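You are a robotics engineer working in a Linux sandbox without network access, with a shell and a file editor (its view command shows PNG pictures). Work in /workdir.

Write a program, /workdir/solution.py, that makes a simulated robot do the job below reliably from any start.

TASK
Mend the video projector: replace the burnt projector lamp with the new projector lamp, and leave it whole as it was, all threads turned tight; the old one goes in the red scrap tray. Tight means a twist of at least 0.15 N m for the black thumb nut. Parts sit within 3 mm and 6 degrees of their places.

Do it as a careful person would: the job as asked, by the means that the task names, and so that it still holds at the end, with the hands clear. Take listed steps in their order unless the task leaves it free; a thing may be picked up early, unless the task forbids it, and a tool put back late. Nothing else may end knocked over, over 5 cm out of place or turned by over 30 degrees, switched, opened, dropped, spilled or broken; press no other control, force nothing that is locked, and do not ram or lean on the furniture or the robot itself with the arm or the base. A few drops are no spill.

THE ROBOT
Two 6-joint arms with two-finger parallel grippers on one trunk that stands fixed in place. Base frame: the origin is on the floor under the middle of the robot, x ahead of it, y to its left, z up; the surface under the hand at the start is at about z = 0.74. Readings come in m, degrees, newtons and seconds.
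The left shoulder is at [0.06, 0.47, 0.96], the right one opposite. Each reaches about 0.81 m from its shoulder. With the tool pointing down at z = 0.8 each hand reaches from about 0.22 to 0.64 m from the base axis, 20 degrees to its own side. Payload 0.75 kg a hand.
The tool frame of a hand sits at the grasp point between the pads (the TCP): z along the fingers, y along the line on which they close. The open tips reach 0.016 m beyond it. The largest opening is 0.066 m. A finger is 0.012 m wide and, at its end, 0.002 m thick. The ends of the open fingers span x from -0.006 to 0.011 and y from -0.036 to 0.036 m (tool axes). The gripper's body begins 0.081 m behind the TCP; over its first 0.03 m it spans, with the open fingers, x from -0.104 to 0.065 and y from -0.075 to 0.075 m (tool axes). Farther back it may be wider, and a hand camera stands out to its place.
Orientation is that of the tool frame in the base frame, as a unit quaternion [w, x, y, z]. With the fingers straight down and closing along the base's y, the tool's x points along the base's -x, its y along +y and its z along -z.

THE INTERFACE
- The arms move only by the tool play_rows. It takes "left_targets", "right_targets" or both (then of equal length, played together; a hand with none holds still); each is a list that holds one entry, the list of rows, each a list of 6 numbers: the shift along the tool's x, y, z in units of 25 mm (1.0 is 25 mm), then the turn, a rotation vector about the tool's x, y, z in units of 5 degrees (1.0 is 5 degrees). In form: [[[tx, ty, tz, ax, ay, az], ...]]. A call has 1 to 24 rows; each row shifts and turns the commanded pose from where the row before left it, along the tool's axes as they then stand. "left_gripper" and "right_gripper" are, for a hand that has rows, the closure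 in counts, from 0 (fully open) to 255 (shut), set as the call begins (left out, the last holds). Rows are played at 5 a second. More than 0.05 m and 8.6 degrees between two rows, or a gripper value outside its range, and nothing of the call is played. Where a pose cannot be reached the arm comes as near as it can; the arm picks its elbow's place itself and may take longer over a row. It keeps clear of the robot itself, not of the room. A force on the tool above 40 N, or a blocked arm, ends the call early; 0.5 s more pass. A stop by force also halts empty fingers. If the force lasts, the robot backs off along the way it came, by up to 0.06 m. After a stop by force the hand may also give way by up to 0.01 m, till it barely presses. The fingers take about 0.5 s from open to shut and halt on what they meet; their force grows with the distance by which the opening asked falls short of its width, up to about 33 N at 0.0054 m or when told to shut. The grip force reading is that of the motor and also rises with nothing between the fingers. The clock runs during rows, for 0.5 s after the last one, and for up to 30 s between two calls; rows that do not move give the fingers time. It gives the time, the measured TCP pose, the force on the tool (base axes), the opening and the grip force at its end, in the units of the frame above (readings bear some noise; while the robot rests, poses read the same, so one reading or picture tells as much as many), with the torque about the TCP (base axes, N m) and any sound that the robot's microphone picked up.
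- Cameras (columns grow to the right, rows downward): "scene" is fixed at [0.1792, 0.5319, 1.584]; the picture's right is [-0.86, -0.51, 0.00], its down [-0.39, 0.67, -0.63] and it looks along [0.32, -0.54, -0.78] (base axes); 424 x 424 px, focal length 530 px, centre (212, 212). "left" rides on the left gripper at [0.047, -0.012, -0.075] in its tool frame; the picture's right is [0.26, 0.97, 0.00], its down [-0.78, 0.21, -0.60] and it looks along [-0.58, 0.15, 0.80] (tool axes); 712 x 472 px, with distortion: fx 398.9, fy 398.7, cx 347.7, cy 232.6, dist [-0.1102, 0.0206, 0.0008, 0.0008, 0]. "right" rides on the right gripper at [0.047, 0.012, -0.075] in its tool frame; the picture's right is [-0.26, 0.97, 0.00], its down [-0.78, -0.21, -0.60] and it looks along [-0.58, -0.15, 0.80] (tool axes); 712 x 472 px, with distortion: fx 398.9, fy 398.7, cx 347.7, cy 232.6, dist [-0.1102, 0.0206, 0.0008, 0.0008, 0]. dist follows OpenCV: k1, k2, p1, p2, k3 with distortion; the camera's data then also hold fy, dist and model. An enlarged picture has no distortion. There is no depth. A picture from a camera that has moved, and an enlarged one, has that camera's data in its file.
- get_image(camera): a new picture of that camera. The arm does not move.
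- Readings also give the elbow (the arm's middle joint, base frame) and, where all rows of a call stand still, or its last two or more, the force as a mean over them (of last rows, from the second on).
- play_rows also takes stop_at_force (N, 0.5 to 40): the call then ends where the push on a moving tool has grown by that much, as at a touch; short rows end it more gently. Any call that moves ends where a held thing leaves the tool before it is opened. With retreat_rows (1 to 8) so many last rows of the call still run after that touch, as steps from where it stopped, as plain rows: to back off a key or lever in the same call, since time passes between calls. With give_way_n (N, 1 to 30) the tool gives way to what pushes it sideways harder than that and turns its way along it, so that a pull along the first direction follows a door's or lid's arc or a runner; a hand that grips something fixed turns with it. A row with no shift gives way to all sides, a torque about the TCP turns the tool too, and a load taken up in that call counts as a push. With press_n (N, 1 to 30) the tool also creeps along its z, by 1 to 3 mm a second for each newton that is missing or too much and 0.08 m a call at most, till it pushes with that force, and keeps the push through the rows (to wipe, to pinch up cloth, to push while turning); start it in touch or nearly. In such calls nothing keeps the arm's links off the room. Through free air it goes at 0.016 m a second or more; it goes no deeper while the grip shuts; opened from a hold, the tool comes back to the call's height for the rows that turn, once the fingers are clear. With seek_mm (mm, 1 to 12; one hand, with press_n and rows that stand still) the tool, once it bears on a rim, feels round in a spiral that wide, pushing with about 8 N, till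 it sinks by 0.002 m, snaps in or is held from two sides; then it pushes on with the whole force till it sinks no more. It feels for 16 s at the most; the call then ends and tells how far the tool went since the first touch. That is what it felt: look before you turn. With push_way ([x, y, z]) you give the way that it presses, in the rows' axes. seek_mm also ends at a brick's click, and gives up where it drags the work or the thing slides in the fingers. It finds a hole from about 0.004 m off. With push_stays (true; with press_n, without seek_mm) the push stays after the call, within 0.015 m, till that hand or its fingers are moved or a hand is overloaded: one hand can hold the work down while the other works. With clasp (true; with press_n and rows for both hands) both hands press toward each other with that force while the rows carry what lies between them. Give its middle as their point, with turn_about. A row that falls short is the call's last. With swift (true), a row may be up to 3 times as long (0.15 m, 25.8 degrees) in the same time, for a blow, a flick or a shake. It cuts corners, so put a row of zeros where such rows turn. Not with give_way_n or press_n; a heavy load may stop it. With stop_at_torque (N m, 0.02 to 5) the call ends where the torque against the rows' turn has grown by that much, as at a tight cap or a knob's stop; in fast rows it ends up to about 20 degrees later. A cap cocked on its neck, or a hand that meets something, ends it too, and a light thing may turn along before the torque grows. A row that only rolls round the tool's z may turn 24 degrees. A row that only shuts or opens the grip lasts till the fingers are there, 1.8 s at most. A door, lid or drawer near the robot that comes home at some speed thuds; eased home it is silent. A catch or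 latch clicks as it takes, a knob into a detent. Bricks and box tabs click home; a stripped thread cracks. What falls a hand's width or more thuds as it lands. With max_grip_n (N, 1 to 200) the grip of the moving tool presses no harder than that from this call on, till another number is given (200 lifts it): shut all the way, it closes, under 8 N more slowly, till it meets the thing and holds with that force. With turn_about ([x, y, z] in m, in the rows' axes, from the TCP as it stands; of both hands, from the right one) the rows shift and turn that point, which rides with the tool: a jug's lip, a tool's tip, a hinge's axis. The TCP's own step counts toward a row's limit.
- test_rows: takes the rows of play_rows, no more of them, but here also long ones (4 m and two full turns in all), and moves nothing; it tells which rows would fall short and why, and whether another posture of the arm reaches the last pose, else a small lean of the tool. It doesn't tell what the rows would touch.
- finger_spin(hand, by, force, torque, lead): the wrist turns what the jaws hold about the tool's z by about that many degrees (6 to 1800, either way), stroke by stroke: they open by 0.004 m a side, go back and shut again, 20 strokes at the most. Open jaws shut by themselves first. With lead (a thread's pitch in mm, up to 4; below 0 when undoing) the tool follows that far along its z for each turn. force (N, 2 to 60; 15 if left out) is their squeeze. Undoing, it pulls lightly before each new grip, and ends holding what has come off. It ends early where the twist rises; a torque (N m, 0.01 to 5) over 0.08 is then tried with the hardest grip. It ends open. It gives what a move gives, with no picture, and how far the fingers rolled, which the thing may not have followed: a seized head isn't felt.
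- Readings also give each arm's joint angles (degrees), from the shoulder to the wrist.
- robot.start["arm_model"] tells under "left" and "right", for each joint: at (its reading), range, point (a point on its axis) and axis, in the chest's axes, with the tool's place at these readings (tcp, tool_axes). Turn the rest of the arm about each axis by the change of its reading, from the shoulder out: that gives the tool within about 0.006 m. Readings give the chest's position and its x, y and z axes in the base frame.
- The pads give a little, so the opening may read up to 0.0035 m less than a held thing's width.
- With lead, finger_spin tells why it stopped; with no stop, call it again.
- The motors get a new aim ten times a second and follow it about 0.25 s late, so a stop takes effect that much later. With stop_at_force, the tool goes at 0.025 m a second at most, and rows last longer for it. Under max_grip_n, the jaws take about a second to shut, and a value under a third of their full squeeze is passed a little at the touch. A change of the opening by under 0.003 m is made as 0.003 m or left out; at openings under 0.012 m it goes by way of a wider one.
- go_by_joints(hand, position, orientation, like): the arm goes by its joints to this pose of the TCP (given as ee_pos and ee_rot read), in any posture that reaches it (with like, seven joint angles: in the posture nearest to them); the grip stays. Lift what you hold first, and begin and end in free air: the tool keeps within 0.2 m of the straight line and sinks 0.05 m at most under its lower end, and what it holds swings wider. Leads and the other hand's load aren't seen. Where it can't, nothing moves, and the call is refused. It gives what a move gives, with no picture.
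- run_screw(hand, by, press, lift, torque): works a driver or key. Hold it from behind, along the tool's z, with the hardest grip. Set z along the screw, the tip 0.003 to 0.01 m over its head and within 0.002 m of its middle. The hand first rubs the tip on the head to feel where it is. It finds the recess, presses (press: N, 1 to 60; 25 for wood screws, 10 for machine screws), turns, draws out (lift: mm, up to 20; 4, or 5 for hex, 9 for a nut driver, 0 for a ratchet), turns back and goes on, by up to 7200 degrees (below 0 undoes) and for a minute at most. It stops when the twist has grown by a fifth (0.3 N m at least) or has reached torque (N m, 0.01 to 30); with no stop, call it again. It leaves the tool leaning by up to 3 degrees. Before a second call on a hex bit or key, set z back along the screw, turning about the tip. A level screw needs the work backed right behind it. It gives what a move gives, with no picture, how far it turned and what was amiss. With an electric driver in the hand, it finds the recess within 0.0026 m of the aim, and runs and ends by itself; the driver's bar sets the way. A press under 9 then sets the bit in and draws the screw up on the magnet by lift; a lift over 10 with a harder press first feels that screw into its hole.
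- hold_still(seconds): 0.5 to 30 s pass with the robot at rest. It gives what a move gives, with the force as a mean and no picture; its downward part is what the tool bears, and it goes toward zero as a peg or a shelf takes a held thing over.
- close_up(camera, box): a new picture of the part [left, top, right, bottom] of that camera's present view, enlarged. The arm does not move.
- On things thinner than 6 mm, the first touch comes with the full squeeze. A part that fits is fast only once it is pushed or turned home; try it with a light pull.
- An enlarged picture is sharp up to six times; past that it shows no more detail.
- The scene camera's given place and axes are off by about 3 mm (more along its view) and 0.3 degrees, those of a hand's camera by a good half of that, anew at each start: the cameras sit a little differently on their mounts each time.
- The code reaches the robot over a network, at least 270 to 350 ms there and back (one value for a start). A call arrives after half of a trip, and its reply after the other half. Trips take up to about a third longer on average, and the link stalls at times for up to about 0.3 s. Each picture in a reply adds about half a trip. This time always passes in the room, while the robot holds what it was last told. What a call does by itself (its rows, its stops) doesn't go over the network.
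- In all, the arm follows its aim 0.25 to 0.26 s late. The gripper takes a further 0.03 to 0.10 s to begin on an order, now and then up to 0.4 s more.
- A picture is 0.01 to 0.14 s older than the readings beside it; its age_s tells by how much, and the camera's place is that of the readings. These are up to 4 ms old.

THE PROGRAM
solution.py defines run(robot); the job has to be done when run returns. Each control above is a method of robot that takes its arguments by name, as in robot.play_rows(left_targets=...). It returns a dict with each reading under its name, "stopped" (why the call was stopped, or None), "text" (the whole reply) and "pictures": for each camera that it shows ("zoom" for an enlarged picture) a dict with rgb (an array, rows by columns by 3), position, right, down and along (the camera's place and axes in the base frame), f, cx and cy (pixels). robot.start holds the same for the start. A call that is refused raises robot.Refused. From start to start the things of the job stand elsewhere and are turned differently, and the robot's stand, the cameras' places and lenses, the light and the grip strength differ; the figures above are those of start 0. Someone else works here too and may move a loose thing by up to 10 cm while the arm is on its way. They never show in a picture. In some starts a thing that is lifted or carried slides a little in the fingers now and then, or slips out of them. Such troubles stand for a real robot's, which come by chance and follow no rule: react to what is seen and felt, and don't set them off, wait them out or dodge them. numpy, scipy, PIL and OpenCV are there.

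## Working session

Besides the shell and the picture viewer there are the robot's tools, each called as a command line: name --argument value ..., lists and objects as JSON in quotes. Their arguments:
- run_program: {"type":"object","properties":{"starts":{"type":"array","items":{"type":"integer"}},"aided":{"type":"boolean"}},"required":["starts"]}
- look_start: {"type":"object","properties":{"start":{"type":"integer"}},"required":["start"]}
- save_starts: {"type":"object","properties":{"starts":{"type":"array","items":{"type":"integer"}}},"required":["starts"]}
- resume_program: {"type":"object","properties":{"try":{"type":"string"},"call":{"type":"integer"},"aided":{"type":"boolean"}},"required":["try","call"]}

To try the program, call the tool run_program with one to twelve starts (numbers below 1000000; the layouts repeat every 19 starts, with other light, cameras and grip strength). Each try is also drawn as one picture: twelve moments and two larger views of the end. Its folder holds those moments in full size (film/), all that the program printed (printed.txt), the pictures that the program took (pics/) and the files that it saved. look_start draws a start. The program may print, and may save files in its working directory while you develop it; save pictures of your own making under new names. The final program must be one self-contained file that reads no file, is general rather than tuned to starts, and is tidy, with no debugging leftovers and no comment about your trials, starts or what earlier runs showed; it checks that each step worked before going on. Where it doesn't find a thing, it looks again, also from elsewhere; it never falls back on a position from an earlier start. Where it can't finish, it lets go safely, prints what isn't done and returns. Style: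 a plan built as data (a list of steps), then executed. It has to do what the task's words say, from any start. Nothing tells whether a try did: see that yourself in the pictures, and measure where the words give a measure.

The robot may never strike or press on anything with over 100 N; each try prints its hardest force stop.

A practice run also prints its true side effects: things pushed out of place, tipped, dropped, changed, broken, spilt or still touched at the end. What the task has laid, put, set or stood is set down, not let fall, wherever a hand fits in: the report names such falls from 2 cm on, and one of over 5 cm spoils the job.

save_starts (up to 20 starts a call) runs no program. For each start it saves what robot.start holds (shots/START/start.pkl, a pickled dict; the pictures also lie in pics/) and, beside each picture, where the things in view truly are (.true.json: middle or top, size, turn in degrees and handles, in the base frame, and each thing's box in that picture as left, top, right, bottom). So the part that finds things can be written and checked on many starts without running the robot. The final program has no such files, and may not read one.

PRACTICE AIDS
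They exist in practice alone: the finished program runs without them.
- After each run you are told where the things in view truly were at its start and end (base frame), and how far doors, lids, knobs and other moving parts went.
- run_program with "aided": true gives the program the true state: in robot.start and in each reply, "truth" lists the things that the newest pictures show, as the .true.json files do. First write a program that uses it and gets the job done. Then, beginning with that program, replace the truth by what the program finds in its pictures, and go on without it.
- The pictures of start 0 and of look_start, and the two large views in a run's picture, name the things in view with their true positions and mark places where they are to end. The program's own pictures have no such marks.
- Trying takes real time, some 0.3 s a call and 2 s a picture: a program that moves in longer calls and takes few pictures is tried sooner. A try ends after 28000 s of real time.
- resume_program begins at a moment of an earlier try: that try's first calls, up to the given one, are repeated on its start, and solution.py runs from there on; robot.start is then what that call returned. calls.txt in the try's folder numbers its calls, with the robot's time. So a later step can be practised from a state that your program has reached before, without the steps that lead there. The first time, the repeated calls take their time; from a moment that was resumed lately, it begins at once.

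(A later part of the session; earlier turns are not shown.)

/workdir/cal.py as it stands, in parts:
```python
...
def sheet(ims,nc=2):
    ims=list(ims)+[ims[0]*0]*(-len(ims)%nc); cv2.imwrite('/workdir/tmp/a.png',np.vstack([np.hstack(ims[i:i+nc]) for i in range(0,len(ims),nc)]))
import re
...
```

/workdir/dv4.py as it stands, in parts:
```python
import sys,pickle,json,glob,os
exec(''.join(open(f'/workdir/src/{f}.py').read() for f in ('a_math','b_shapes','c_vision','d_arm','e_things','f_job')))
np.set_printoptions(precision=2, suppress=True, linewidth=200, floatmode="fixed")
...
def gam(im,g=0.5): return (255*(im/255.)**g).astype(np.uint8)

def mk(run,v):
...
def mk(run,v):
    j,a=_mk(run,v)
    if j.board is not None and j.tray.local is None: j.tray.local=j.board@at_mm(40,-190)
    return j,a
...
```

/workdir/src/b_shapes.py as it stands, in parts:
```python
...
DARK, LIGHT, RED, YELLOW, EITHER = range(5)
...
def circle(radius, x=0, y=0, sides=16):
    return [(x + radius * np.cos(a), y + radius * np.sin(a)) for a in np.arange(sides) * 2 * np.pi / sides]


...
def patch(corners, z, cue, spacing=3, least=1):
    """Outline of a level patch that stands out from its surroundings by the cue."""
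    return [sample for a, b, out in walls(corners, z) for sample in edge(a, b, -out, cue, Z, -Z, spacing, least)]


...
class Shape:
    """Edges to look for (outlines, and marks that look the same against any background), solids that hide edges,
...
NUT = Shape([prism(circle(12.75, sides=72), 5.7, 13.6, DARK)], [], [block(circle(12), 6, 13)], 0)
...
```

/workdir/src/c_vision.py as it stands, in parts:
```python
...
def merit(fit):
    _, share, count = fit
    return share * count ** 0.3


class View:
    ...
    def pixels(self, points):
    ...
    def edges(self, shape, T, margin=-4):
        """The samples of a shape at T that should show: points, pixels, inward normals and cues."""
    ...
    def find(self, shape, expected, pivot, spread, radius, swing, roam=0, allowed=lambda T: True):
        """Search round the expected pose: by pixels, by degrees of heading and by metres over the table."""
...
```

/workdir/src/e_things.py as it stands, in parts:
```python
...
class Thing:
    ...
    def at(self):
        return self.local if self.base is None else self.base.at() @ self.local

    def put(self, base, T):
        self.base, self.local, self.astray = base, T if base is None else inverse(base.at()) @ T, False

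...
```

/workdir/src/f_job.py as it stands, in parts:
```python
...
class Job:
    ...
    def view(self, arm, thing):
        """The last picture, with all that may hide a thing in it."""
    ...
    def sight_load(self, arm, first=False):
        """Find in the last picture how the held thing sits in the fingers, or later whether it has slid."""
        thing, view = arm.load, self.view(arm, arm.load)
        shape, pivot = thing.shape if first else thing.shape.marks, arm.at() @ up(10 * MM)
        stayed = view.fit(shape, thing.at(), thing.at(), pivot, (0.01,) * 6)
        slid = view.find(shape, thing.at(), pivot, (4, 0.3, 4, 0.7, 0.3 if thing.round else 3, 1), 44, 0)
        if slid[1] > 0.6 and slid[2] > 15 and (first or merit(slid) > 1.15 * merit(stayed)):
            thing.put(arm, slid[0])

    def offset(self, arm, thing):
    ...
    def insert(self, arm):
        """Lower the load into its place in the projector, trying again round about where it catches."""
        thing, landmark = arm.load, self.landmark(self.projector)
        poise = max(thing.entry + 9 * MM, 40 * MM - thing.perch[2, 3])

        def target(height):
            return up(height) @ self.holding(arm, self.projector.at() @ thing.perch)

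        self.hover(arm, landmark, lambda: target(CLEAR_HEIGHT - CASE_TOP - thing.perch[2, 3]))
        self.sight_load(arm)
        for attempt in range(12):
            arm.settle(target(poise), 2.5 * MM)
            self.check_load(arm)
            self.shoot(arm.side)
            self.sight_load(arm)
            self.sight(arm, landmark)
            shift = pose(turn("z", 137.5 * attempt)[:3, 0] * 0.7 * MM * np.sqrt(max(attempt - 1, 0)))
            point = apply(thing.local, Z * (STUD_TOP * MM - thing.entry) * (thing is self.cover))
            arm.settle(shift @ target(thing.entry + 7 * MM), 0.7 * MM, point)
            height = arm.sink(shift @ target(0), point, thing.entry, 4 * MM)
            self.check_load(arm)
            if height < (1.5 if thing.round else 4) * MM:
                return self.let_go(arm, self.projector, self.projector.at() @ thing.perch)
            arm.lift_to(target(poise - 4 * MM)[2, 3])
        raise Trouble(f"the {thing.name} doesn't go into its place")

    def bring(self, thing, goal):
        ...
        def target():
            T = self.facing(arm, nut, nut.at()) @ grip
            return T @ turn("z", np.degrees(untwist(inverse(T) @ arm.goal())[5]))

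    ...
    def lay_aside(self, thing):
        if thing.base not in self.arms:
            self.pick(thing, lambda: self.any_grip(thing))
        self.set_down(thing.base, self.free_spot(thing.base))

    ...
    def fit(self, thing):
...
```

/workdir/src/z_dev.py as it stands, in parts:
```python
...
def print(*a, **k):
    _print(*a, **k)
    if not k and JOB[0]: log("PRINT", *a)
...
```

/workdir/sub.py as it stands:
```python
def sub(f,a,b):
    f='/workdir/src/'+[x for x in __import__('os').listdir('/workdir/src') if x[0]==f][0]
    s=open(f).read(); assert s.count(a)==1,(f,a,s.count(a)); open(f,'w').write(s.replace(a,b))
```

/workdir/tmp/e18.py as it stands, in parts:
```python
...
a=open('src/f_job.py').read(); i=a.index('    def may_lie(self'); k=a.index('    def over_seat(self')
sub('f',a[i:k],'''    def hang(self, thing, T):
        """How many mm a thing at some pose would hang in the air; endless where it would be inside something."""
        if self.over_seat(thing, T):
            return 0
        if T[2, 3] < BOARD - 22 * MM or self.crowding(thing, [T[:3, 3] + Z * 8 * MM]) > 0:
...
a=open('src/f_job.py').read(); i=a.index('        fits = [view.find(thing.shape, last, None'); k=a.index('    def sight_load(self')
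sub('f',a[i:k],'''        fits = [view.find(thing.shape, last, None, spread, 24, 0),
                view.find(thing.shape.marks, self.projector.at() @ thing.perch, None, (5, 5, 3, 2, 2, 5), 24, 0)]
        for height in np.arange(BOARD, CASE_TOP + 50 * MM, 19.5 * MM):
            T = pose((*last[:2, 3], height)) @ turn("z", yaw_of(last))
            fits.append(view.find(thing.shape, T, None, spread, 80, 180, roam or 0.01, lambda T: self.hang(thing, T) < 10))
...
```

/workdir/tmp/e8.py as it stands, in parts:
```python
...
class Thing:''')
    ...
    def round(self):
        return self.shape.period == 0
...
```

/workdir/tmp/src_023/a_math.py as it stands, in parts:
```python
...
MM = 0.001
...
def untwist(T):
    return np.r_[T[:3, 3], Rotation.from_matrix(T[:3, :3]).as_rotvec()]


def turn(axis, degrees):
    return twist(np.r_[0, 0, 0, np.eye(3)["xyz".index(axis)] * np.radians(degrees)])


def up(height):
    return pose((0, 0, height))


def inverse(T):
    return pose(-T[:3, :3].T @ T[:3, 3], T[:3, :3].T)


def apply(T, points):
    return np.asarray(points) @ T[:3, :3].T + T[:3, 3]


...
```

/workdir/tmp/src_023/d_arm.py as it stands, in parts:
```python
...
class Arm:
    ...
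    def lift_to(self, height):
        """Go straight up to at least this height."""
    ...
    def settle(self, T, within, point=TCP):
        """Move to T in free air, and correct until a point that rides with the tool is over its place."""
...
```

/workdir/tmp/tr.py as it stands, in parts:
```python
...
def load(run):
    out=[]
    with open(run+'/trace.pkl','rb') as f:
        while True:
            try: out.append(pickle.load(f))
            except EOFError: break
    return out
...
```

```bash
cd /workdir && cat > tmp/crop.py <<'EOF'
import sys; sys.path.insert(0,'/workdir')
from dv4 import *
r=sys.argv[1]; ims=[]
for v in map(int,sys.argv[2:]):
    j,arm=mk(r,v); im=gam(j.picture['rgb'],0.55)[:,:,::-1].copy(); vw=j.view(arm,arm.load)
    c=vw.pixels(apply(arm.at(),[[0,0,0.012]]))[0].astype(int); x0,y0=c[0]-105,max(c[1]-105,0)
    big=cv2.resize(im[y0:y0+210,x0:x0+210],None,fx=2,fy=2,interpolation=cv2.INTER_CUBIC)
    if arm.load:
        for u in vw.edges(arm.load.shape,arm.load.at())[1]: cv2.circle(big,(int((u[0]-x0)*2+.5),int((u[1]-y0)*2+.5)),1,(0,255,0),-1)
    cv2.putText(big,str(v),(5,20),0,0.7,(0,255,255),2); ims.append(big)
while len(ims)%4: ims.append(ims[0]*0)
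cv2.imwrite('/workdir/tmp/a.png',np.vstack([np.hstack(ims[i:i+4]) for i in range(0,len(ims),4)]))
EOF
python3 tmp/crop.py runs/025_start309 77 78 79 80 84 86 90 92; awk '$1>846 && $1<891' runs/025_start309/trace.txt | cut -c1-170
```

```text
 847.3 l steer<settle<insert      n 2 z 889.1 off [ 0.1 -0.3 -0.4][-0.0 -0.1 -0.0] aim-q -0.03 -1.69  3.01  0.27 -1.65 -0.85 F [ 3 -4  0] w23.6 M0.05
 848.7 l steer<sink<insert        n 3 z 886.0 off [-0.3  0.3 -0.3][-0.2 -0.1  0.0] aim-q -0.01 -1.37  2.33  0.23 -1.10 -0.92 F [ 3 -4  1] w23.6 M0.01
 850.2 l steer<sink<insert        n 3 z 884.7 off [-0.2  0.1  1.4][-0.1  0.1 -0.1] aim-q  0.02 -1.27  2.43  0.07 -1.30 -0.70 F [ 2 -3  3] w23.6 M0.02
 851.7 l steer<sink<insert        n 3 z 884.3 off [-0.2  0.3  2.3][0.4 0.1 0.4] aim-q -0.07 -1.39  3.13  0.35 -2.22 -0.59 F [-5  5  2] w23.6 M-0.02
 853.1 l steer<sink<insert        n 3 z 884.1 off [-0.1 -0.1  2.6][ 0.0  0.0 -0.0] aim-q -0.08 -1.29  3.45  0.33 -2.63 -0.56 F [-5  6  3] w23.6 M-0.01
 854.6 l steer<sink<insert        n 3 z 884.0 off [-0.0  0.0  2.7][-0.0  0.0 -0.0] aim-q -0.08 -1.18  3.76  0.32 -3.05 -0.51 F [-4  5  5] w23.6 M-0.09
 856.1 l steer<sink<insert        n 3 z 883.7 off [ 0.5 -0.4  2.5][-0.2 -0.2  0.0] aim-q -0.07 -1.02  3.89  0.30 -3.08 -0.47 F [-3  4  7] w23.6 M-0.07
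 857.5 l move<lift_to<insert      n 3 z 886.9 off [ 0.4  0.1 -8.6][0.1 0.0 0.0] aim-q -0.07 -2.73  2.27  0.42 -1.73 -0.64 F [ 0  0 -3] w23.2 M-0.01
 858.8 l move<lift_to<insert      n 2 z 895.1 off [ 0.8 -0.6 -0.4][-0.0 -0.0  0.3] aim-q -0.05 -3.02  2.74  0.45 -1.88 -0.87 F [ 0  1 -2] w23.2 M0.03
 861.0 l steer<settle<insert      n 3 z 891.5 off [-0.9 -1.2  1.9][-0.3 -0.1 -0.7] aim-q -0.09 -1.68  3.32  0.34 -1.94 -0.73 F [ 3 -3  0] w23.2 M0.06
 862.2 l steer<settle<insert      n 2 z 891.2 off [-0.5 -0.1 -0.3][-0.1 -0.0  0.2] aim-q -0.13 -1.55  2.99  0.15 -1.47 -0.45 F [ 1 -2  0] w23.2 M-0.05
 863.8 l steer<sink<insert        n 4 z 887.2 off [0.8 0.3 1.6][ 0.0 -0.2 -0.1] aim-q -0.10 -1.49  3.17  0.27 -1.80 -0.31 F [ 3 -2  1] w23.2 M-0.09
 865.3 l steer<sink<insert        n 3 z 884.8 off [-1.0 -0.4  0.9][-0.3  0.2  0.0] aim-q -0.09 -1.32  3.03  0.14 -1.78 -0.31 F [ 2 -3  2] w23.2 M-0.00
 866.8 l steer<sink<insert        n 3 z 883.9 off [-0.3 -0.6  1.8][-0.2  0.1  0.0] aim-q -0.08 -1.26  3.27 -0.27 -2.02 -0.29 F [0 0 1] w23.2 M-0.03
 868.3 l steer<sink<insert        n 3 z 882.3 off [ 0.5 -0.1  1.2][ 0.1 -0.3 -0.2] aim-q -0.12 -1.22  3.38 -0.06 -2.05 -0.17 F [ 2 -3  5] w23.0 M-0.02
 869.8 l steer<sink<insert        n 3 z 879.2 off [-0.6  0.3 -0.2][ 0.0 -0.0  0.1] aim-q -0.16 -1.05  3.01  0.00 -1.86 -0.36 F [ 1 -2  6] w22.8 M-0.03
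 871.2 l steer<sink<insert        n 3 z 879.0 off [-0.0 -0.3  2.6][-0.1 -0.3  0.1] aim-q -0.24 -0.70  2.81  0.19 -1.70 -0.59 F [ 2 -3 10] w22.6 M-0.00
 872.7 l move<lift_to<insert      n 3 z 885.5 off [-1.2  1.8 -7.5][0.6 0.2 0.0] aim-q -0.23 -2.33  1.29  0.29 -1.04 -0.59 F [ 0 -1 -4] w22.4 M0.02
 873.9 l move<lift_to<insert      n 2 z 891.5 off [-0.2  0.5 -1.5][0.0 0.1 0.1] aim-q -0.20 -2.30  0.96  0.26 -0.82 -0.75 F [ 0  0 -3] w22.4 M0.05
 875.3 l steer<settle<insert      n 3 z 897.8 off [ 1.6 -3.1  5.7][-0.5 -0.5 -0.7] aim-q -0.22 -2.41  2.17  0.11 -1.36 -0.55 F [ 6 -9 -1] w22.4 M0.07
 877.0 l steer<settle<insert      n 4 z 893.6 off [1.6 2.8 1.8][0.1 0.1 0.5] aim-q -0.35 -1.03  1.99  0.34 -1.39 -0.74 F [-7  8 -2] w22.4 M0.05
 878.4 l steer<settle<insert      n 3 z 893.0 off [ 1.3  0.2 -0.5][ 0.1 -0.2  0.3] aim-q -0.33 -1.15  2.08  0.63 -1.44 -1.06 F [-8  9 -1] w22.4 M0.05
 880.8 l steer<settle<insert      n 4 z 886.4 off [-0.6  0.4 -1.7][ 0.2  0.3 -0.1] aim-q -0.31 -1.33  2.84  0.52 -1.63 -0.94 F [ 2 -3  1] w22.4 M-0.02
 882.0 l steer<settle<insert      n 2 z 886.2 off [-0.5  0.6 -0.3][ 0.0  0.2 -0.1] aim-q -0.28 -1.24  2.63  0.40 -1.66 -0.83 F [-4  6  1] w22.4 M0.00
 883.2 l steer<settle<insert      n 2 z 885.8 off [ 0.4 -0.5 -0.6][ 0.0  0.1 -0.1] aim-q -0.26 -1.54  3.11  0.31 -1.90 -0.72 F [ 1 -1  0] w22.4 M-0.01
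 884.7 l steer<sink<insert        n 3 z 882.8 off [ 0.3 -0.4  0.4][-0.3 -0.3 -0.1] aim-q -0.24 -1.27  2.62  0.30 -1.29 -0.64 F [ 5 -6  5] w22.4 M0.02
 886.1 l steer<sink<insert        n 3 z 882.9 off [ 0.3 -0.4  3.0][-0.2 -0.2  0.2] aim-q -0.27 -1.06  2.76  0.39 -1.40 -0.25 F [-2  2  4] w22.4 M-0.02
 887.5 l steer<sink<insert        n 3 z 882.8 off [ 0.1 -0.1  2.8][-0.1  0.2  0.1] aim-q -0.20 -0.99  3.16  0.16 -1.87 -0.86 F [-1  1  4] w22.4 M0.02
 889.1 l steer<sink<insert        n 3 z 882.7 off [ 0.4 -0.5  2.7][-0.2 -0.1 -0.1] aim-q -0.17 -0.84  3.39  0.05 -2.02 -0.65 F [ 1 -2  9] w22.4 M0.06
 890.4 l move<lift_to<insert      n 2 z 889.0 off [-0.3  0.4 -2.4][0.4 0.3 0.1] aim-q -0.22 -1.41  2.88  0.20 -2.14 -1.01 F [-8  9 -1] w22.4 M0.03
```

View /workdir/tmp/a.png

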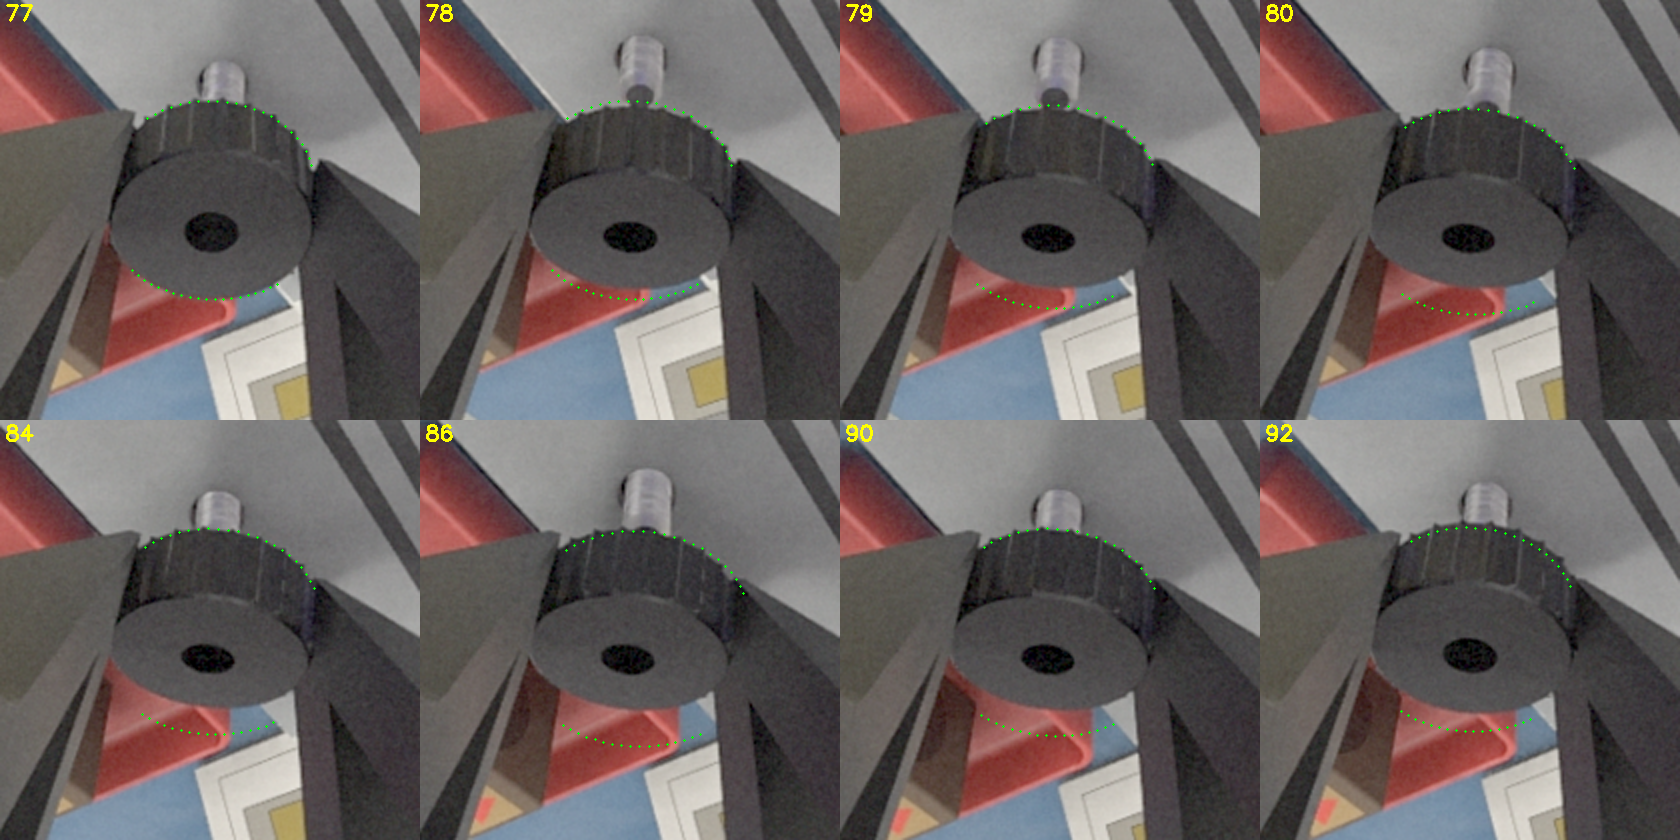

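```bash
cd /workdir && cat > tmp/tip.py <<'EOF'
import sys; sys.path.insert(0,'/workdir')
from dv4 import *
r=sys.argv[1]; vs=list(map(int,sys.argv[2:]))
j0,a0=mk(r,vs[0]); L0=a0.load.local
HOLE=Shape([NUT.edges,patch(circle(3.3),13.6,DARK)],[],NUT.solids,0)
for name,shape in (('sil',NUT),('hole',HOLE)):
  L=L0
  for v in vs:
    j,arm=mk(r,v); t=arm.load; t.local=L; view=j.view(arm,t); pivot=arm.at()@up(10*MM)
    stayed=view.fit(shape,t.at(),t.at(),pivot,(0.01,)*6)
    slid=view.find(shape,t.at(),pivot,(4,0.3,4,0.7,0.3,1),44,0)
    tips=[view.fit(shape,pivot@turn('y',a)@inverse(pivot)@t.at(),t.at(),pivot,(1,0.3,1,0.7,10,1)) for a in (-12,-6,0,6,12)]
    tip=max(tips,key=merit)
    D=lambda f: untwist(up(-10*MM)@inverse(arm.at())@f[0]@inverse(L0)@up(10*MM))*[1e3,1e3,1e3,57.3,57.3,57.3]
    hub=lambda f: (inverse(arm.at())@f[0])[:3,3]*1e3
    print(name,v,f"stay {stayed[1]:.2f}/{stayed[2]} slid {slid[1]:.2f}/{slid[2]} tip {tip[1]:.2f}/{tip[2]}",np.round(D(tip),1),'hub',np.round(hub(tip),1))
    if merit(tip)>1.15*merit(stayed): L=inverse(arm.at())@tip[0]
EOF
python3 tmp/tip.py runs/025_start309 76 77 78 79 80 81 82 83 84 85 86 87 88 89 90 91 92; for s in 301 302 307; do grep -A14 -E "===== 1[13]" runs/025_start$s/log.txt >/dev/null; awk '/===== 1[13]/{p=1} /===== 1[24]/{p=0} p' runs/025_start$s/log.txt | grep -E "sink|load|====" | cut -c1-120; done
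```

```text
sil 76 stay 0.86/37 slid 0.84/36 tip 0.86/37 [ 0.10 -0.10  0.30  0.00 -0.50 -0.00] hub [ 2.60 -0.40 21.70]
sil 77 stay 0.98/42 slid 0.98/42 tip 0.98/42 [ 0.00 -0.10  0.20  0.00 -0.60 -0.00] hub [ 2.60 -0.30 21.70]
sil 78 stay 0.37/16 slid 0.79/34 tip 0.88/38 [-0.10 -0.10  0.30  0.20  9.30 -0.10] hub [ 4.30 -0.40 21.10]
sil 79 stay 0.85/35 slid 0.88/36 tip 0.88/36 [-0.30 -0.10  0.30  0.20 11.40 -0.10] hub [ 4.50 -0.30 21.00]
sil 80 stay 0.85/35 slid 0.85/34 tip 0.85/35 [-0.30 -0.10  0.30  0.20 11.40 -0.10] hub [ 4.50 -0.30 21.00]
sil 81 stay 0.98/40 slid 1.00/40 tip 0.98/40 [-0.30 -0.00  0.30  0.20 11.50 -0.10] hub [ 4.50 -0.30 20.90]
sil 82 stay 0.87/34 slid 0.88/35 tip 0.90/35 [-0.30 -0.10  0.20  0.20 11.60 -0.10] hub [ 4.60 -0.30 20.90]
sil 83 stay 0.95/37 slid 0.97/39 tip 0.97/39 [-0.30 -0.10  0.20  0.20 11.60 -0.10] hub [ 4.60 -0.30 20.90]
sil 84 stay 1.00/39 slid 1.00/40 tip 1.00/40 [-0.30 -0.10  0.20  0.10 11.60 -0.10] hub [ 4.60 -0.30 20.90]
sil 85 stay 0.95/37 slid 1.00/39 tip 1.00/40 [-0.40 -0.10  0.20  0.10 10.40 -0.10] hub [ 4.30 -0.30 21.00]
sil 86 stay 0.95/37 slid 0.97/38 tip 0.95/38 [-0.40 -0.10  0.20  0.10 10.30 -0.10] hub [ 4.20 -0.30 21.00]
sil 87 stay 0.92/36 slid 0.97/38 tip 0.97/39 [-0.40 -0.10  0.20  0.10 10.40 -0.10] hub [ 4.20 -0.30 20.90]
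sil 88 stay 0.95/37 slid 1.00/39 tip 1.00/40 [-0.40 -0.10  0.20  0.10 10.40 -0.00] hub [ 4.30 -0.30 20.90]
sil 89 stay 0.82/32 slid 0.90/35 tip 0.88/35 [-0.40 -0.00  0.20  0.10 10.60 -0.10] hub [ 4.30 -0.30 20.90]
sil 90 stay 0.90/35 slid 1.00/39 tip 0.97/39 [-0.40 -0.10  0.10  0.10 10.40 -0.10] hub [ 4.30 -0.30 20.90]
sil 91 stay 0.90/35 slid 0.95/37 tip 0.95/38 [-0.40 -0.00  0.20  0.10 10.40 -0.10] hub [ 4.20 -0.30 20.90]
sil 92 stay 0.49/19 slid 1.00/41 tip 0.97/38 [ 0.10  0.00  0.00  0.10  5.10 -0.10] hub [ 3.80 -0.30 21.20]
hole 76 stay 0.78/46 slid 0.64/38 tip 0.73/43 [ 0.10 -0.20  0.20  0.00 -0.20 -0.00] hub [ 2.70 -0.40 21.60]
hole 77 stay 0.92/54 slid 0.81/48 tip 0.81/48 [ 0.10 -0.10  0.10  0.10 -0.10 -0.00] hub [ 2.70 -0.30 21.50]
hole 78 stay 0.32/19 slid 0.76/45 tip 0.73/43 [-0.10 -0.10  0.30  0.20  9.20 -0.10] hub [ 4.30 -0.40 21.10]
hole 79 stay 0.70/40 slid 0.71/40 tip 0.74/42 [-0.30 -0.00  0.20  0.20 11.60 -0.10] hub [ 4.60 -0.30 20.90]
hole 80 stay 0.70/40 slid 0.71/40 tip 0.70/40 [-0.30 -0.10  0.30  0.20 11.40 -0.20] hub [ 4.50 -0.30 21.00]
hole 81 stay 0.74/42 slid 0.73/41 tip 0.77/44 [-0.30 -0.00  0.30  0.20 11.50 -0.10] hub [ 4.50 -0.30 20.90]
hole 82 stay 0.67/37 slid 0.68/38 tip 0.70/39 [-0.30 -0.10  0.20  0.20 11.50 -0.10] hub [ 4.60 -0.30 20.90]
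hole 83 stay 0.73/40 slid 0.75/42 tip 0.79/44 [-0.30 -0.00  0.20  0.10 11.60 -0.10] hub [ 4.60 -0.30 20.90]
hole 84 stay 0.75/41 slid 0.71/40 tip 0.79/44 [-0.30 -0.10  0.20  0.20 11.60 -0.10] hub [ 4.60 -0.30 20.90]
hole 85 stay 0.73/40 slid 0.77/43 tip 0.79/44 [-0.40 -0.10  0.20  0.10 10.50 -0.10] hub [ 4.30 -0.30 20.90]
hole 86 stay 0.75/41 slid 0.75/42 tip 0.77/43 [-0.40 -0.00  0.20  0.10 10.30 -0.10] hub [ 4.20 -0.30 21.00]
hole 87 stay 0.73/40 slid 0.77/43 tip 0.80/45 [-0.40 -0.00  0.20  0.10 10.40 -0.10] hub [ 4.20 -0.30 21.00]
hole 88 stay 0.69/38 slid 0.76/42 tip 0.77/43 [-0.40 -0.00  0.20  0.10 10.40 -0.10] hub [ 4.30 -0.30 20.90]
hole 89 stay 0.71/40 slid 0.70/39 tip 0.70/39 [-0.40 -0.00  0.20 -0.00 10.50  0.00] hub [ 4.20 -0.30 21.00]
hole 90 stay 0.77/43 slid 0.79/44 tip 0.79/44 [-0.40 -0.00  0.10  0.00 10.50 -0.00] hub [ 4.30 -0.30 20.90]
hole 91 stay 0.75/42 slid 0.73/41 tip 0.73/41 [-0.40 -0.00  0.20  0.00 10.50  0.00] hub [ 4.20 -0.30 20.90]
hole 92 stay 0.49/27 slid 0.98/56 tip 0.78/43 [ 0.10  0.00  0.00 -0.00  5.10  0.00] hub [ 3.80 -0.20 21.20]
 782.1 ===== 11 fit ['right nut']
 796.1   sink 3 [-0.4 -0.3  0.4][-0.2  0.4 -0.2] F [0.0, 0.6, 1.7]
 799.9 v075 load right nut 0.98/42 change [ 0.3  0.0 -0.2][ 0.0 -0.0 -0.0]
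 808.1 v076 load right nut 0.95/41 change [0.0 0.0 0.0][0.0 0.0 0.0]
 812.0 v077 load right nut 0.95/41 change [0.0 0.0 0.0][0.0 0.0 0.0]
 825.2   sink 5 [-0.4  0.7  0.3][0.4 0.5 0.0] F [1.9, 2.3, 8.5]
1001.6 ===== 13 fit ['left nut']
1017.8   sink 3 [0.4 1.4 0.7][ 0.5 -0.3  0.7] F [-1.5, -0.7, 2.2]
1021.6 v089 load left nut 1.00/40 change [ 0.3  0.2 -0.9][ 0.0 -0.0  0.0]
1029.0 v090 load left nut 1.00/40 change [0.0 0.0 0.0][0.0 0.0 0.0]
1032.7 v091 load left nut 0.97/39 change [0.0 0.0 0.0][0.0 0.0 0.0]
1051.0   sink 5 [0.2 1.3 4.8][ 0.9 -0.4 -0.4] F [-2.4, -1.8, 8.0]
1053.7 v092 load left nut 1.00/39 change [0.0 0.0 0.0][0.0 0.0 0.0]
1065.0   sink 5 [-1.0  0.6  0.4][0.1 0.4 0.2] F [-0.5, -0.8, 7.0]
 857.1 ===== 11 fit ['right nut']
 874.0   sink 3 [-0.3 -1.3 -0.4][-0.9 -0.0  0.2] F [-1.6, -2.5, 2.4]
 877.8 v077 load right nut 0.98/40 change [-0.6  0.2  0.2][-0.0 -0.0 -0.0]
 885.8 v078 load right nut 1.00/40 change [0.0 0.0 0.0][0.0 0.0 0.0]
 888.4 v079 load right nut 0.95/38 change [0.0 0.0 0.0][0.0 0.0 0.0]
 904.4   sink 5 [1.5 0.4 3.4][-0.3  0.3 -0.2] F [1.2, 2.0, 8.2]
 907.2 v080 load right nut 0.95/37 change [0.0 0.0 0.0][0.0 0.0 0.0]
 918.4   sink 6 [ 0.4  0.2 -0.7][ 0.3  0.4 -0.0] F [1.2, 3.2, 7.8]
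1095.4 ===== 13 fit ['left nut']
1114.5   sink 3 [-0.7  0.2  0.3][0.2 0.2 0.2] F [-0.7, 0.2, 1.7]
1118.3 v092 load left nut 0.97/39 change [ 0.5 -0.1 -0.8][ 0.1 -0.0 -0.0]
1126.7 v093 load left nut 0.97/39 change [0.0 0.0 0.0][0.0 0.0 0.0]
1130.4 v094 load left nut 0.95/38 change [0.0 0.0 0.0][0.0 0.0 0.0]
1142.3   sink 5 [-0.4  0.5 -0.3][ 0.5  0.6 -0.2] F [3.4, -4.9, 8.8]
 820.9 ===== 11 fit ['right nut']
 836.1   sink 3 [ 0.5 -0.5 -0.2][-0.6 -0.1  0.1] F [0.2, 1.5, 1.9]
 839.9 v076 load right nut 0.97/36 change [-1.1  0.1 -0.2][-0.0 -0.0  0.0]
 848.0 v077 load right nut 0.97/36 change [0.0 0.0 0.0][0.0 0.0 0.0]
 853.1 v078 load right nut 0.97/36 change [0.0 0.0 0.0][0.0 0.0 0.0]
 866.6   sink 6 [-0.6 -1.0  0.3][-0.0  0.4  0.0] F [-1.0, -0.2, 10.5]
1045.6 ===== 13 fit ['left nut']
1062.3   sink 3 [ 0.3  0.1 -0.1][-0.7 -0.7 -0.1] F [-0.2, 1.6, 2.7]
1066.0 v090 load left nut 0.89/33 change [0.3 0.0 1.0][ 0.0 -0.0 -0.0]
1073.3 v091 load left nut 1.00/37 change [0.0 0.0 0.0][0.0 0.0 0.0]
1077.4 v092 load left nut 1.00/37 change [0.0 0.0 0.0][0.0 0.0 0.0]
1088.1   sink 5 [0.6 0.3 5.3][ 0.1  0.0 -0.1] F [0.3, -0.7, 7.9]
1090.8 v093 load left nut 1.00/37 change [0.0 0.0 0.0][0.0 0.0 0.0]
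1104.7   sink 6 [-0.4 -1.0  0.2][ 0.1  0.2 -0.1] F [-1.6, -2.5, 9.8]
```

```bash
cd /workdir && cat > tmp/e20.py <<'EOF'
from sub import sub
sub('f','''        """Find in the last picture how the held thing sits in the fingers, or later whether it has slid."""
        thing, view = arm.load, self.view(arm, arm.load)
        shape, pivot = thing.shape if first else thing.shape.marks, arm.at() @ up(10 * MM)
        stayed = view.fit(shape, thing.at(), thing.at(), pivot, (0.01,) * 6)
        slid = view.find(shape, thing.at(), pivot, (4, 0.3, 4, 0.7, 0.3 if thing.round else 3, 1), 44, 0)
        if slid[1] > 0.6 and slid[2] > 15 and (first or merit(slid) > 1.15 * merit(stayed)):
            thing.put(arm, slid[0])
''','''        """Find in the last picture how the held thing sits in the fingers, or later whether it has slid or tipped."""
        thing, T, view = arm.load, arm.load.at(), self.view(arm, arm.load)
        shape, pivot = thing.shape if first else thing.shape.marks, arm.at() @ up(10 * MM)
        stayed = view.fit(shape, T, T, pivot, (0.01,) * 6)
        slid = view.find(shape, T, pivot, (4, 0.3, 4, 0.7, 0.3 if thing.round else 3, 1), 44, 0)
        tipped = [view.fit(shape, pivot @ turn("y", tip) @ inverse(pivot) @ T, T, pivot, (1, 0.3, 1, 0.7, 10, 1))
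                  for tip in (-12, -6, 0, 6, 12) if thing.round and not first]
        seen, share, count = best = max([slid] + tipped, key=merit)
        if share > 0.6 and count > 15 and (first or merit(best) > 1.15 * merit(stayed)):
            thing.put(arm, seen)
''')
sub('f','''        for attempt in range(12):
            arm.settle(target(poise)''','''        for attempt in range(9):
            arm.settle(target(poise)''')
sub('f','''            arm.lift_to(target(poise - 4 * MM)[2, 3])
        raise''','''            arm.lift_to(target(poise - 4 * MM)[2, 3])
        self.lay_aside(thing)
        raise''')
sub('f','''        """Lower the load into its place in the projector, trying again round about where it catches."""
''','''        """Lower the load into its place in the projector, trying again round about where it catches.
        What won't go in is laid aside, to be gripped anew."""
''')
EOF
PYTHONPATH=. python3 tmp/e20.py; awk '/===== 8/,/===== 10/' runs/025_start308/log.txt | cut -c1-170; awk '/===== 8/,/===== 9/' runs/025_start300/log.txt | grep -B3 -A8 "!!" | cut -c1-170;  awk '/===== 2/,/===== 3/' runs/025_start311/log.txt | cut -c1-170
```

```text
 575.0 ===== 8 fit ['new lamp']
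 575.0   grip new lamp ('right', 0, 90)
 575.0   grip new lamp None
 575.0   grip new lamp ('left', 0, 90)
 585.5 v051 sight l new lamp 0.99/154 0.99/154 OK err [-0.4  4.4  0.0][ 3.7  0.8 -5.5] moved [2.1 0.4] 0.0
 587.9 v052 sight l new lamp 1.00/123 1.00/123 OK err [-0.4  4.4 -0.3][ 3.6  0.8 -5.5] moved [0.4 0.2] 0.2
 593.2   sink 3 [ 0.2 -0.1  0.5][0.3 0.0 0.2] F [0.4, 0.0, 1.8]
 596.8 v053 load new lamp 1.00/108 change [ 0.3 -0.4  0.6][ 0.1 -0.0 -0.4]
 596.8   grip new lamp ('right', 3, 90)
 596.8   spot new lamp [-165.0  105.0]
 600.1   !! play_rows stopped in row 7 (left hand): the held thing left the tool; the commanded pose is now the measured one [] 
 600.1 PRINT Trouble: the left arm was stopped in row 7 (left hand): the held thing left the tool; the commanded pose is now the measured one.
 605.1   grip new lamp ('right', 0, 90)
 605.1   grip new lamp None
 605.1   grip new lamp ('left', 0, 90)
 606.7 v054 sight l new lamp 0.20/27 0.00/0 0.90/120 0.00/0 0.00/0 0.00/0 0.00/0 0.00/0 0.00/0 OK err [-0.4  4.4 -0.3][ 3.6  0.8 -5.5] moved [ 1.6 28.4] -2.4
 606.7   grip new lamp None
 606.7   grip new lamp ('left', 0, 90)
 611.1 v055 sight l new lamp 0.87/127 0.00/0 0.86/127 0.00/0 0.00/0 0.00/0 0.00/0 0.00/0 0.00/0 OK err [-0.4  4.4 -0.3][ 3.6  0.8 -5.5] moved [0.4 2.0] 0.9
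 614.8 v056 sight l new lamp 0.89/110 0.00/0 0.88/109 0.00/0 0.00/0 0.00/0 0.00/0 0.00/0 0.00/0 OK err [-0.4  4.4 -0.3][ 3.6  0.8 -5.5] moved [-1.2  1.5] -0.3
 620.6   settle True 2 [ 0.9 -0.1  0.4][-0.3 -0.3 -0.0]
 624.0   sink 2 [-0.8 -0.3  1.0][-0.2  0.2 -0.1] F [0.2, -0.7, 1.3]
 627.7 v057 load new lamp 0.92/104 change [-2.2 -0.3  1.4][ 0.1 -2.3 -0.6]
 627.7   grip new lamp ('right', 3, 90)
 627.7   spot new lamp [-165.0  105.0]
 630.6   !! play_rows stopped in row 6 (left hand): the held thing left the tool; the commanded pose is now the measured one [] 
 630.6 PRINT Trouble: the left arm was stopped in row 6 (left hand): the held thing left the tool; the commanded pose is now the measured one.
 635.7   grip new lamp ('right', 0, 90)
 635.7   grip new lamp None
 635.7   grip new lamp ('left', 0, 90)
 637.2 v058 sight l new lamp 0.21/34 0.00/0 0.96/150 0.00/0 0.00/0 0.00/0 0.00/0 0.00/0 0.00/0 OK err [-0.4  4.4 -0.3][ 3.6  0.8 -5.5] moved [ 3.5 22.3] 1.6
 637.2   grip new lamp None
 637.2   grip new lamp ('left', 0, 90)
 640.5 v059 sight l new lamp 0.93/112 0.00/0 0.93/112 0.00/0 0.00/0 0.00/0 0.00/0 0.00/0 0.00/0 OK err [-0.4  4.4 -0.3][ 3.6  0.8 -5.5] moved [-2.2  2.2] -0.1
 644.2 v060 sight l new lamp 0.97/118 0.00/0 0.63/77 0.00/0 0.00/0 0.00/0 0.00/0 0.00/0 0.00/0 OK err [-0.4  4.4 -0.3][ 3.6  0.8 -5.5] moved [-0.2  0.7] 0.2
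 648.2   settle True 1 [ 1.0 -1.0  0.8][ 0.1 -0.0 -0.1]
 652.8   sink 3 [1.4 0.2 0.5][ 0.6 -0.1 -0.2] F [2.5, 0.2, 2.4]
 656.4 v061 load new lamp 0.98/109 change [ 0.2 -0.6 -0.2][ 0.3  0.0 -0.5]
 656.4   grip new lamp ('right', 3, 90)
 656.4   spot new lamp [-165.0  105.0]
 666.5 v062 load new lamp 1.00/73 change [0.4 0.3 5.6][-0.3  0.3  0.3]
 676.4   sink 6 [-0.5 -0.6 -1.7][-0.3 -0.3  0.1] F [-1.2, 1.1, 13.3]
 681.4 v063 sight l new lamp 0.99/139 0.99/139 OK err [-0.4  4.4  1.1][ 3.2  0.7 -5.5] moved [-1.1 -1.2] -0.2
 681.4   grip new lamp ('right', 0, 90)
 694.1 v064 sight r new lamp 0.93/186 0.94/187 OK err [ 9.0  6.0 -2.6][-3.8 -2.4  2.4] moved [-1.4 -2.1] -0.4
 696.5 v065 sight r new lamp 0.90/133 0.90/133 OK err [ 9.0  6.0 -2.3][-3.8 -2.4  2.4] moved [-0.2  0.4] -0.2
 702.0   sink 3 [-0.3  0.5  0.4][-0.3 -1.1 -0.1] F [0.5, 1.6, 1.7]
 706.8 v066 load new lamp 0.90/92 change [-0.1  0.2  0.3][-0.2  0.1  0.0]
 713.6 v067 sight r projector 0.98/121 0.98/121 OK err [ 9.8  6.8 -1.9][-3.5 -2.3  1.5] moved [0.0 0.0] 0.0
 713.6 v067 load new lamp 1.00/41 change [0.0 0.0 0.0][0.0 0.0 0.0]
 717.7   settle True 2 [-1.0  2.0  2.8][ 0.2 -0.3  0.3]
 717.7 v068 load new lamp 1.00/41 change [0.0 0.0 0.0][0.0 0.0 0.0]
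 717.7 v068 sight r projector 0.92/119 0.91/118 OK err [ 9.7  6.7 -1.9][-3.3 -2.2  1.6] moved [0.0 0.0] -0.0
 721.8   settle True 2 [-0.2 -0.2 -3.2][-0.6  0.1  0.3]
 738.5   sink 10 [ 0.2  1.0 -0.7][-0.1 -0.1  0.0] F [2.4, 2.3, 6.7]
 743.6 v069 sight r projector 0.93/358 0.93/357 OK err [ 8.9  6.3 -1.9][-3.4 -2.4  2.3] moved [0.0 0.0] 0.0
 743.6 v069 stands new lamp 1.00/94 [ 0.2  0.0 -0.9][-0.1  0.0  0.9]
 743.6 ===== 9 fit ['bar']
 743.6   grip bar ('right', 6, 0)
 743.6   grip bar ('right', 6, 0)
 751.5 v070 sight r bar 0.98/151 0.99/152 OK err [ 8.9  6.3 -1.4][-3.1 -2.1  2.3] moved [5.3 4.9] -0.5
 753.9 v071 sight r bar 0.07/8 0.44/33 FAIL err [ 8.9  6.3 -1.4][-3.1 -2.1  2.3] moved [0.0 0.0] 0.0
 753.9 PRINT Trouble: the bar isn't where it was.
 759.6   grip bar ('right', 6, 0)
 759.6   grip bar ('right', 6, 0)
 761.2 v072 sight r bar 0.00/0 0.29/28 FAIL err [ 8.9  6.3 -1.4][-3.1 -2.1  2.3] moved [0.0 0.0] 0.0
 767.6 v073 sight r bar 0.13/20 0.99/152 OK err [ 8.9  6.3 -0.6][-2.9 -1.9  2.3] moved [33.6 44.8] -2.1
 767.6   grip bar ('right', 6, 0)
 773.8 v074 sight r bar 0.99/152 0.99/152 OK err [ 8.9  6.3 -1.4][-2.5 -1.8  2.3] moved [ 2.2 -1.3] -0.9
 776.2 v075 sight r bar 0.98/124 0.98/124 OK err [ 8.9  6.3 -1.3][-2.4 -1.7  2.3] moved [ 0.8 -0.1] -0.2
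 778.3   settle True 1 [-1.2 -0.3  1.2][-0.2  0.2  0.2]
 784.5   sink 4 [-1.1  1.2 -0.5][ 0.2  0.4 -0.3] F [-1.3, -1.7, 3.6]
 788.2 v076 load bar 0.99/96 change [-1.0  0.0  0.1][-0.0 -1.5 -0.1]
 794.4 v077 sight r projector 0.90/198 0.90/198 OK err [ 9.3  6.6 -0.7][-3.1 -2.1  1.9] moved [0.0 0.0] -0.0
 794.4 v077 load bar 0.91/87 change [0.0 0.0 0.0][0.0 0.0 0.0]
 798.2   settle True 2 [-0.6  0.1 -1.0][-0.1 -0.1  0.1]
 798.2 v078 load bar 0.94/90 change [0.0 0.0 0.0][0.0 0.0 0.0]
 798.2 v078 sight r projector 0.88/121 0.88/120 OK err [ 8.9  6.3 -1.1][-3.2 -2.2  2.2] moved [-0.0  0.0] -0.0
 805.7   settle True 5 [ 0.4 -0.4 -2.3][0.1 0.1 0.1]
 818.4   sink 8 [0.7 1.0 0.7][ 0.7 -0.3  0.1] F [-0.4, 2.1, 7.0]
 824.7 v079 sight r projector 0.87/172 0.88/173 OK err [ 8.8  6.7 -0.9][-3.4 -2.2  2.0] moved [0.0 0.0] 0.0
 824.7 v079 stands bar 0.86/133 [ 0.6 -0.1 -0.2][-0.2 -0.1  0.1]
 824.7 ===== 10 fit ['cover']
 661.9   settle True 1 [ 0.4  0.8 -1.0][-0.7  0.2  0.1]
 666.6   sink 3 [-0.3 -0.6  0.2][-0.7  0.3 -0.2] F [-1.6, -3.1, 1.2]
 671.5 v057 load new lamp 0.88/96 change [ 0.2 -0.2 -0.3][ 0.2  0.0 -0.3]
 674.4   !! play_rows stopped in row 5 (right hand): the held thing left the tool; the commanded pose is now the measured one [] 
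 674.4 PRINT Trouble: the right arm was stopped in row 5 (right hand): the held thing left the tool; the commanded pose is now the measured one.
 679.5   grip new lamp ('right', 0, 90)
 679.5   grip new lamp ('right', 9, 90)
 680.9 v058 sight r new lamp 0.21/39 0.00/0 0.86/88 0.64/58 0.25/40 0.48/26 0.23/35 0.00/0 0.00/0 OK err [ 1.0 -3.2  4.5][ 3.0 -0.9 -0.0] moved [-30.2  -7.7] -2.2
 680.9   grip new lamp ('right', 0, 90)
 685.5 v059 sight r new lamp 0.98/198 0.00/0 0.98/198 0.25/49 0.16/30 0.00/0 0.00/0 0.00/0 0.00/0 OK err [ 1.0 -3.2  4.5][ 3.0 -0.9 -0.0] moved [1.1 0.4] 0.2
 689.4 v060 sight r new lamp 0.96/155 0.00/0 0.96/155 0.21/35 0.00/0 0.00/0 0.00/0 0.00/0 0.00/0 OK err [ 1.0 -3.2  4.5][ 3.0 -0.9 -0.0] moved [-0.3  0.0] 0.2
 694.8   settle True 2 [-1.8  1.3  2.2][ 1.1 -0.7  0.0]
 182.4 ===== 2 lay_aside ['right nut']
 182.4   grip right nut ('right', 0, 0)
 189.2 v015 sight r cover 0.85/201 0.86/203 OK err [-8.3 -0.8  1.0][ 1.4 -2.3  1.3] moved [-0.0  0.0] 0.0
 191.7 v016 sight r cover 0.88/150 0.88/151 OK err [-8.1 -1.0  0.7][ 1.3 -2.2  1.1] moved [0.0 0.0] 0.0
 198.6   sink 4 [ 0.4  0.2 -0.9][ 0.2 -0.2  0.0] F [-0.3, 0.1, 1.6]
 202.4 v017 load right nut 1.00/43 change [ 0.4 -0.0  0.1][-0.0 -0.0 -0.0]
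 202.4   spot right nut [-180.0 -165.0]
 208.5   !! play_rows stopped in row 4 (right hand): the held thing left the tool; the commanded pose is now the measured one ['heard: thud'] 
 208.5 PRINT Trouble: the right arm was stopped in row 4 (right hand): the held thing left the tool; the commanded pose is now the measured one.
 213.7   grip right nut ('right', 0, 0)
 215.0 v018 sight r right nut 0.08/6 0.00/0 1.00/78 0.00/0 0.00/0 0.00/0 0.00/0 0.00/0 0.00/0 OK err [-8.1 -1.0  0.7][ 1.3 -2.2  1.1] moved [-2.6 -1.4] -38.2
 215.0   grip right nut ('right', 0, 0)
 217.4 v019 sight r right nut 1.00/78 0.00/0 1.00/78 0.00/0 0.00/0 0.00/0 0.00/0 0.00/0 0.00/0 OK err [-8.1 -1.0  0.7][ 1.3 -2.2  1.1] moved [0.1 1.2] 0.0
 219.9 v020 sight r right nut 1.00/78 0.00/0 1.00/78 0.00/0 0.00/0 0.00/0 0.00/0 0.00/0 0.00/0 OK err [-8.1 -1.0  0.7][ 1.3 -2.2  1.1] moved [0.2 0.4] 0.0
 222.3   settle True 1 [ 0.3 -0.2  1.2][ 0.3 -0.0  0.2]
 227.3   sink 3 [-0.2 -0.7 -0.7][0.2 0.0 0.3] F [-1.1, -0.9, 2.0]
 230.9 v021 load right nut 0.95/39 change [-0.6 -0.0 -0.0][-0.0 -0.0  0.0]
 230.9   spot right nut [-180.0 -165.0]
 232.8 v022 load right nut 0.95/39 change [0.0 0.0 0.0][0.0 0.0 0.0]
 234.9   settle True 1 [-1.8 -1.8 -1.0][-0.3  0.3  0.1]
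 241.5   sink 4 [-0.6  0.2  0.0][0.1 0.2 0.1] F [-2.5, -2.9, 16.1]
 246.8 v023 sight r right nut 1.00/78 1.00/78 OK err [-8.1 -1.0  0.5][ 1.3 -2.2  1.1] moved [-1.1 -0.2] -0.1
 246.8 ===== 3 undo ['left nut']
```

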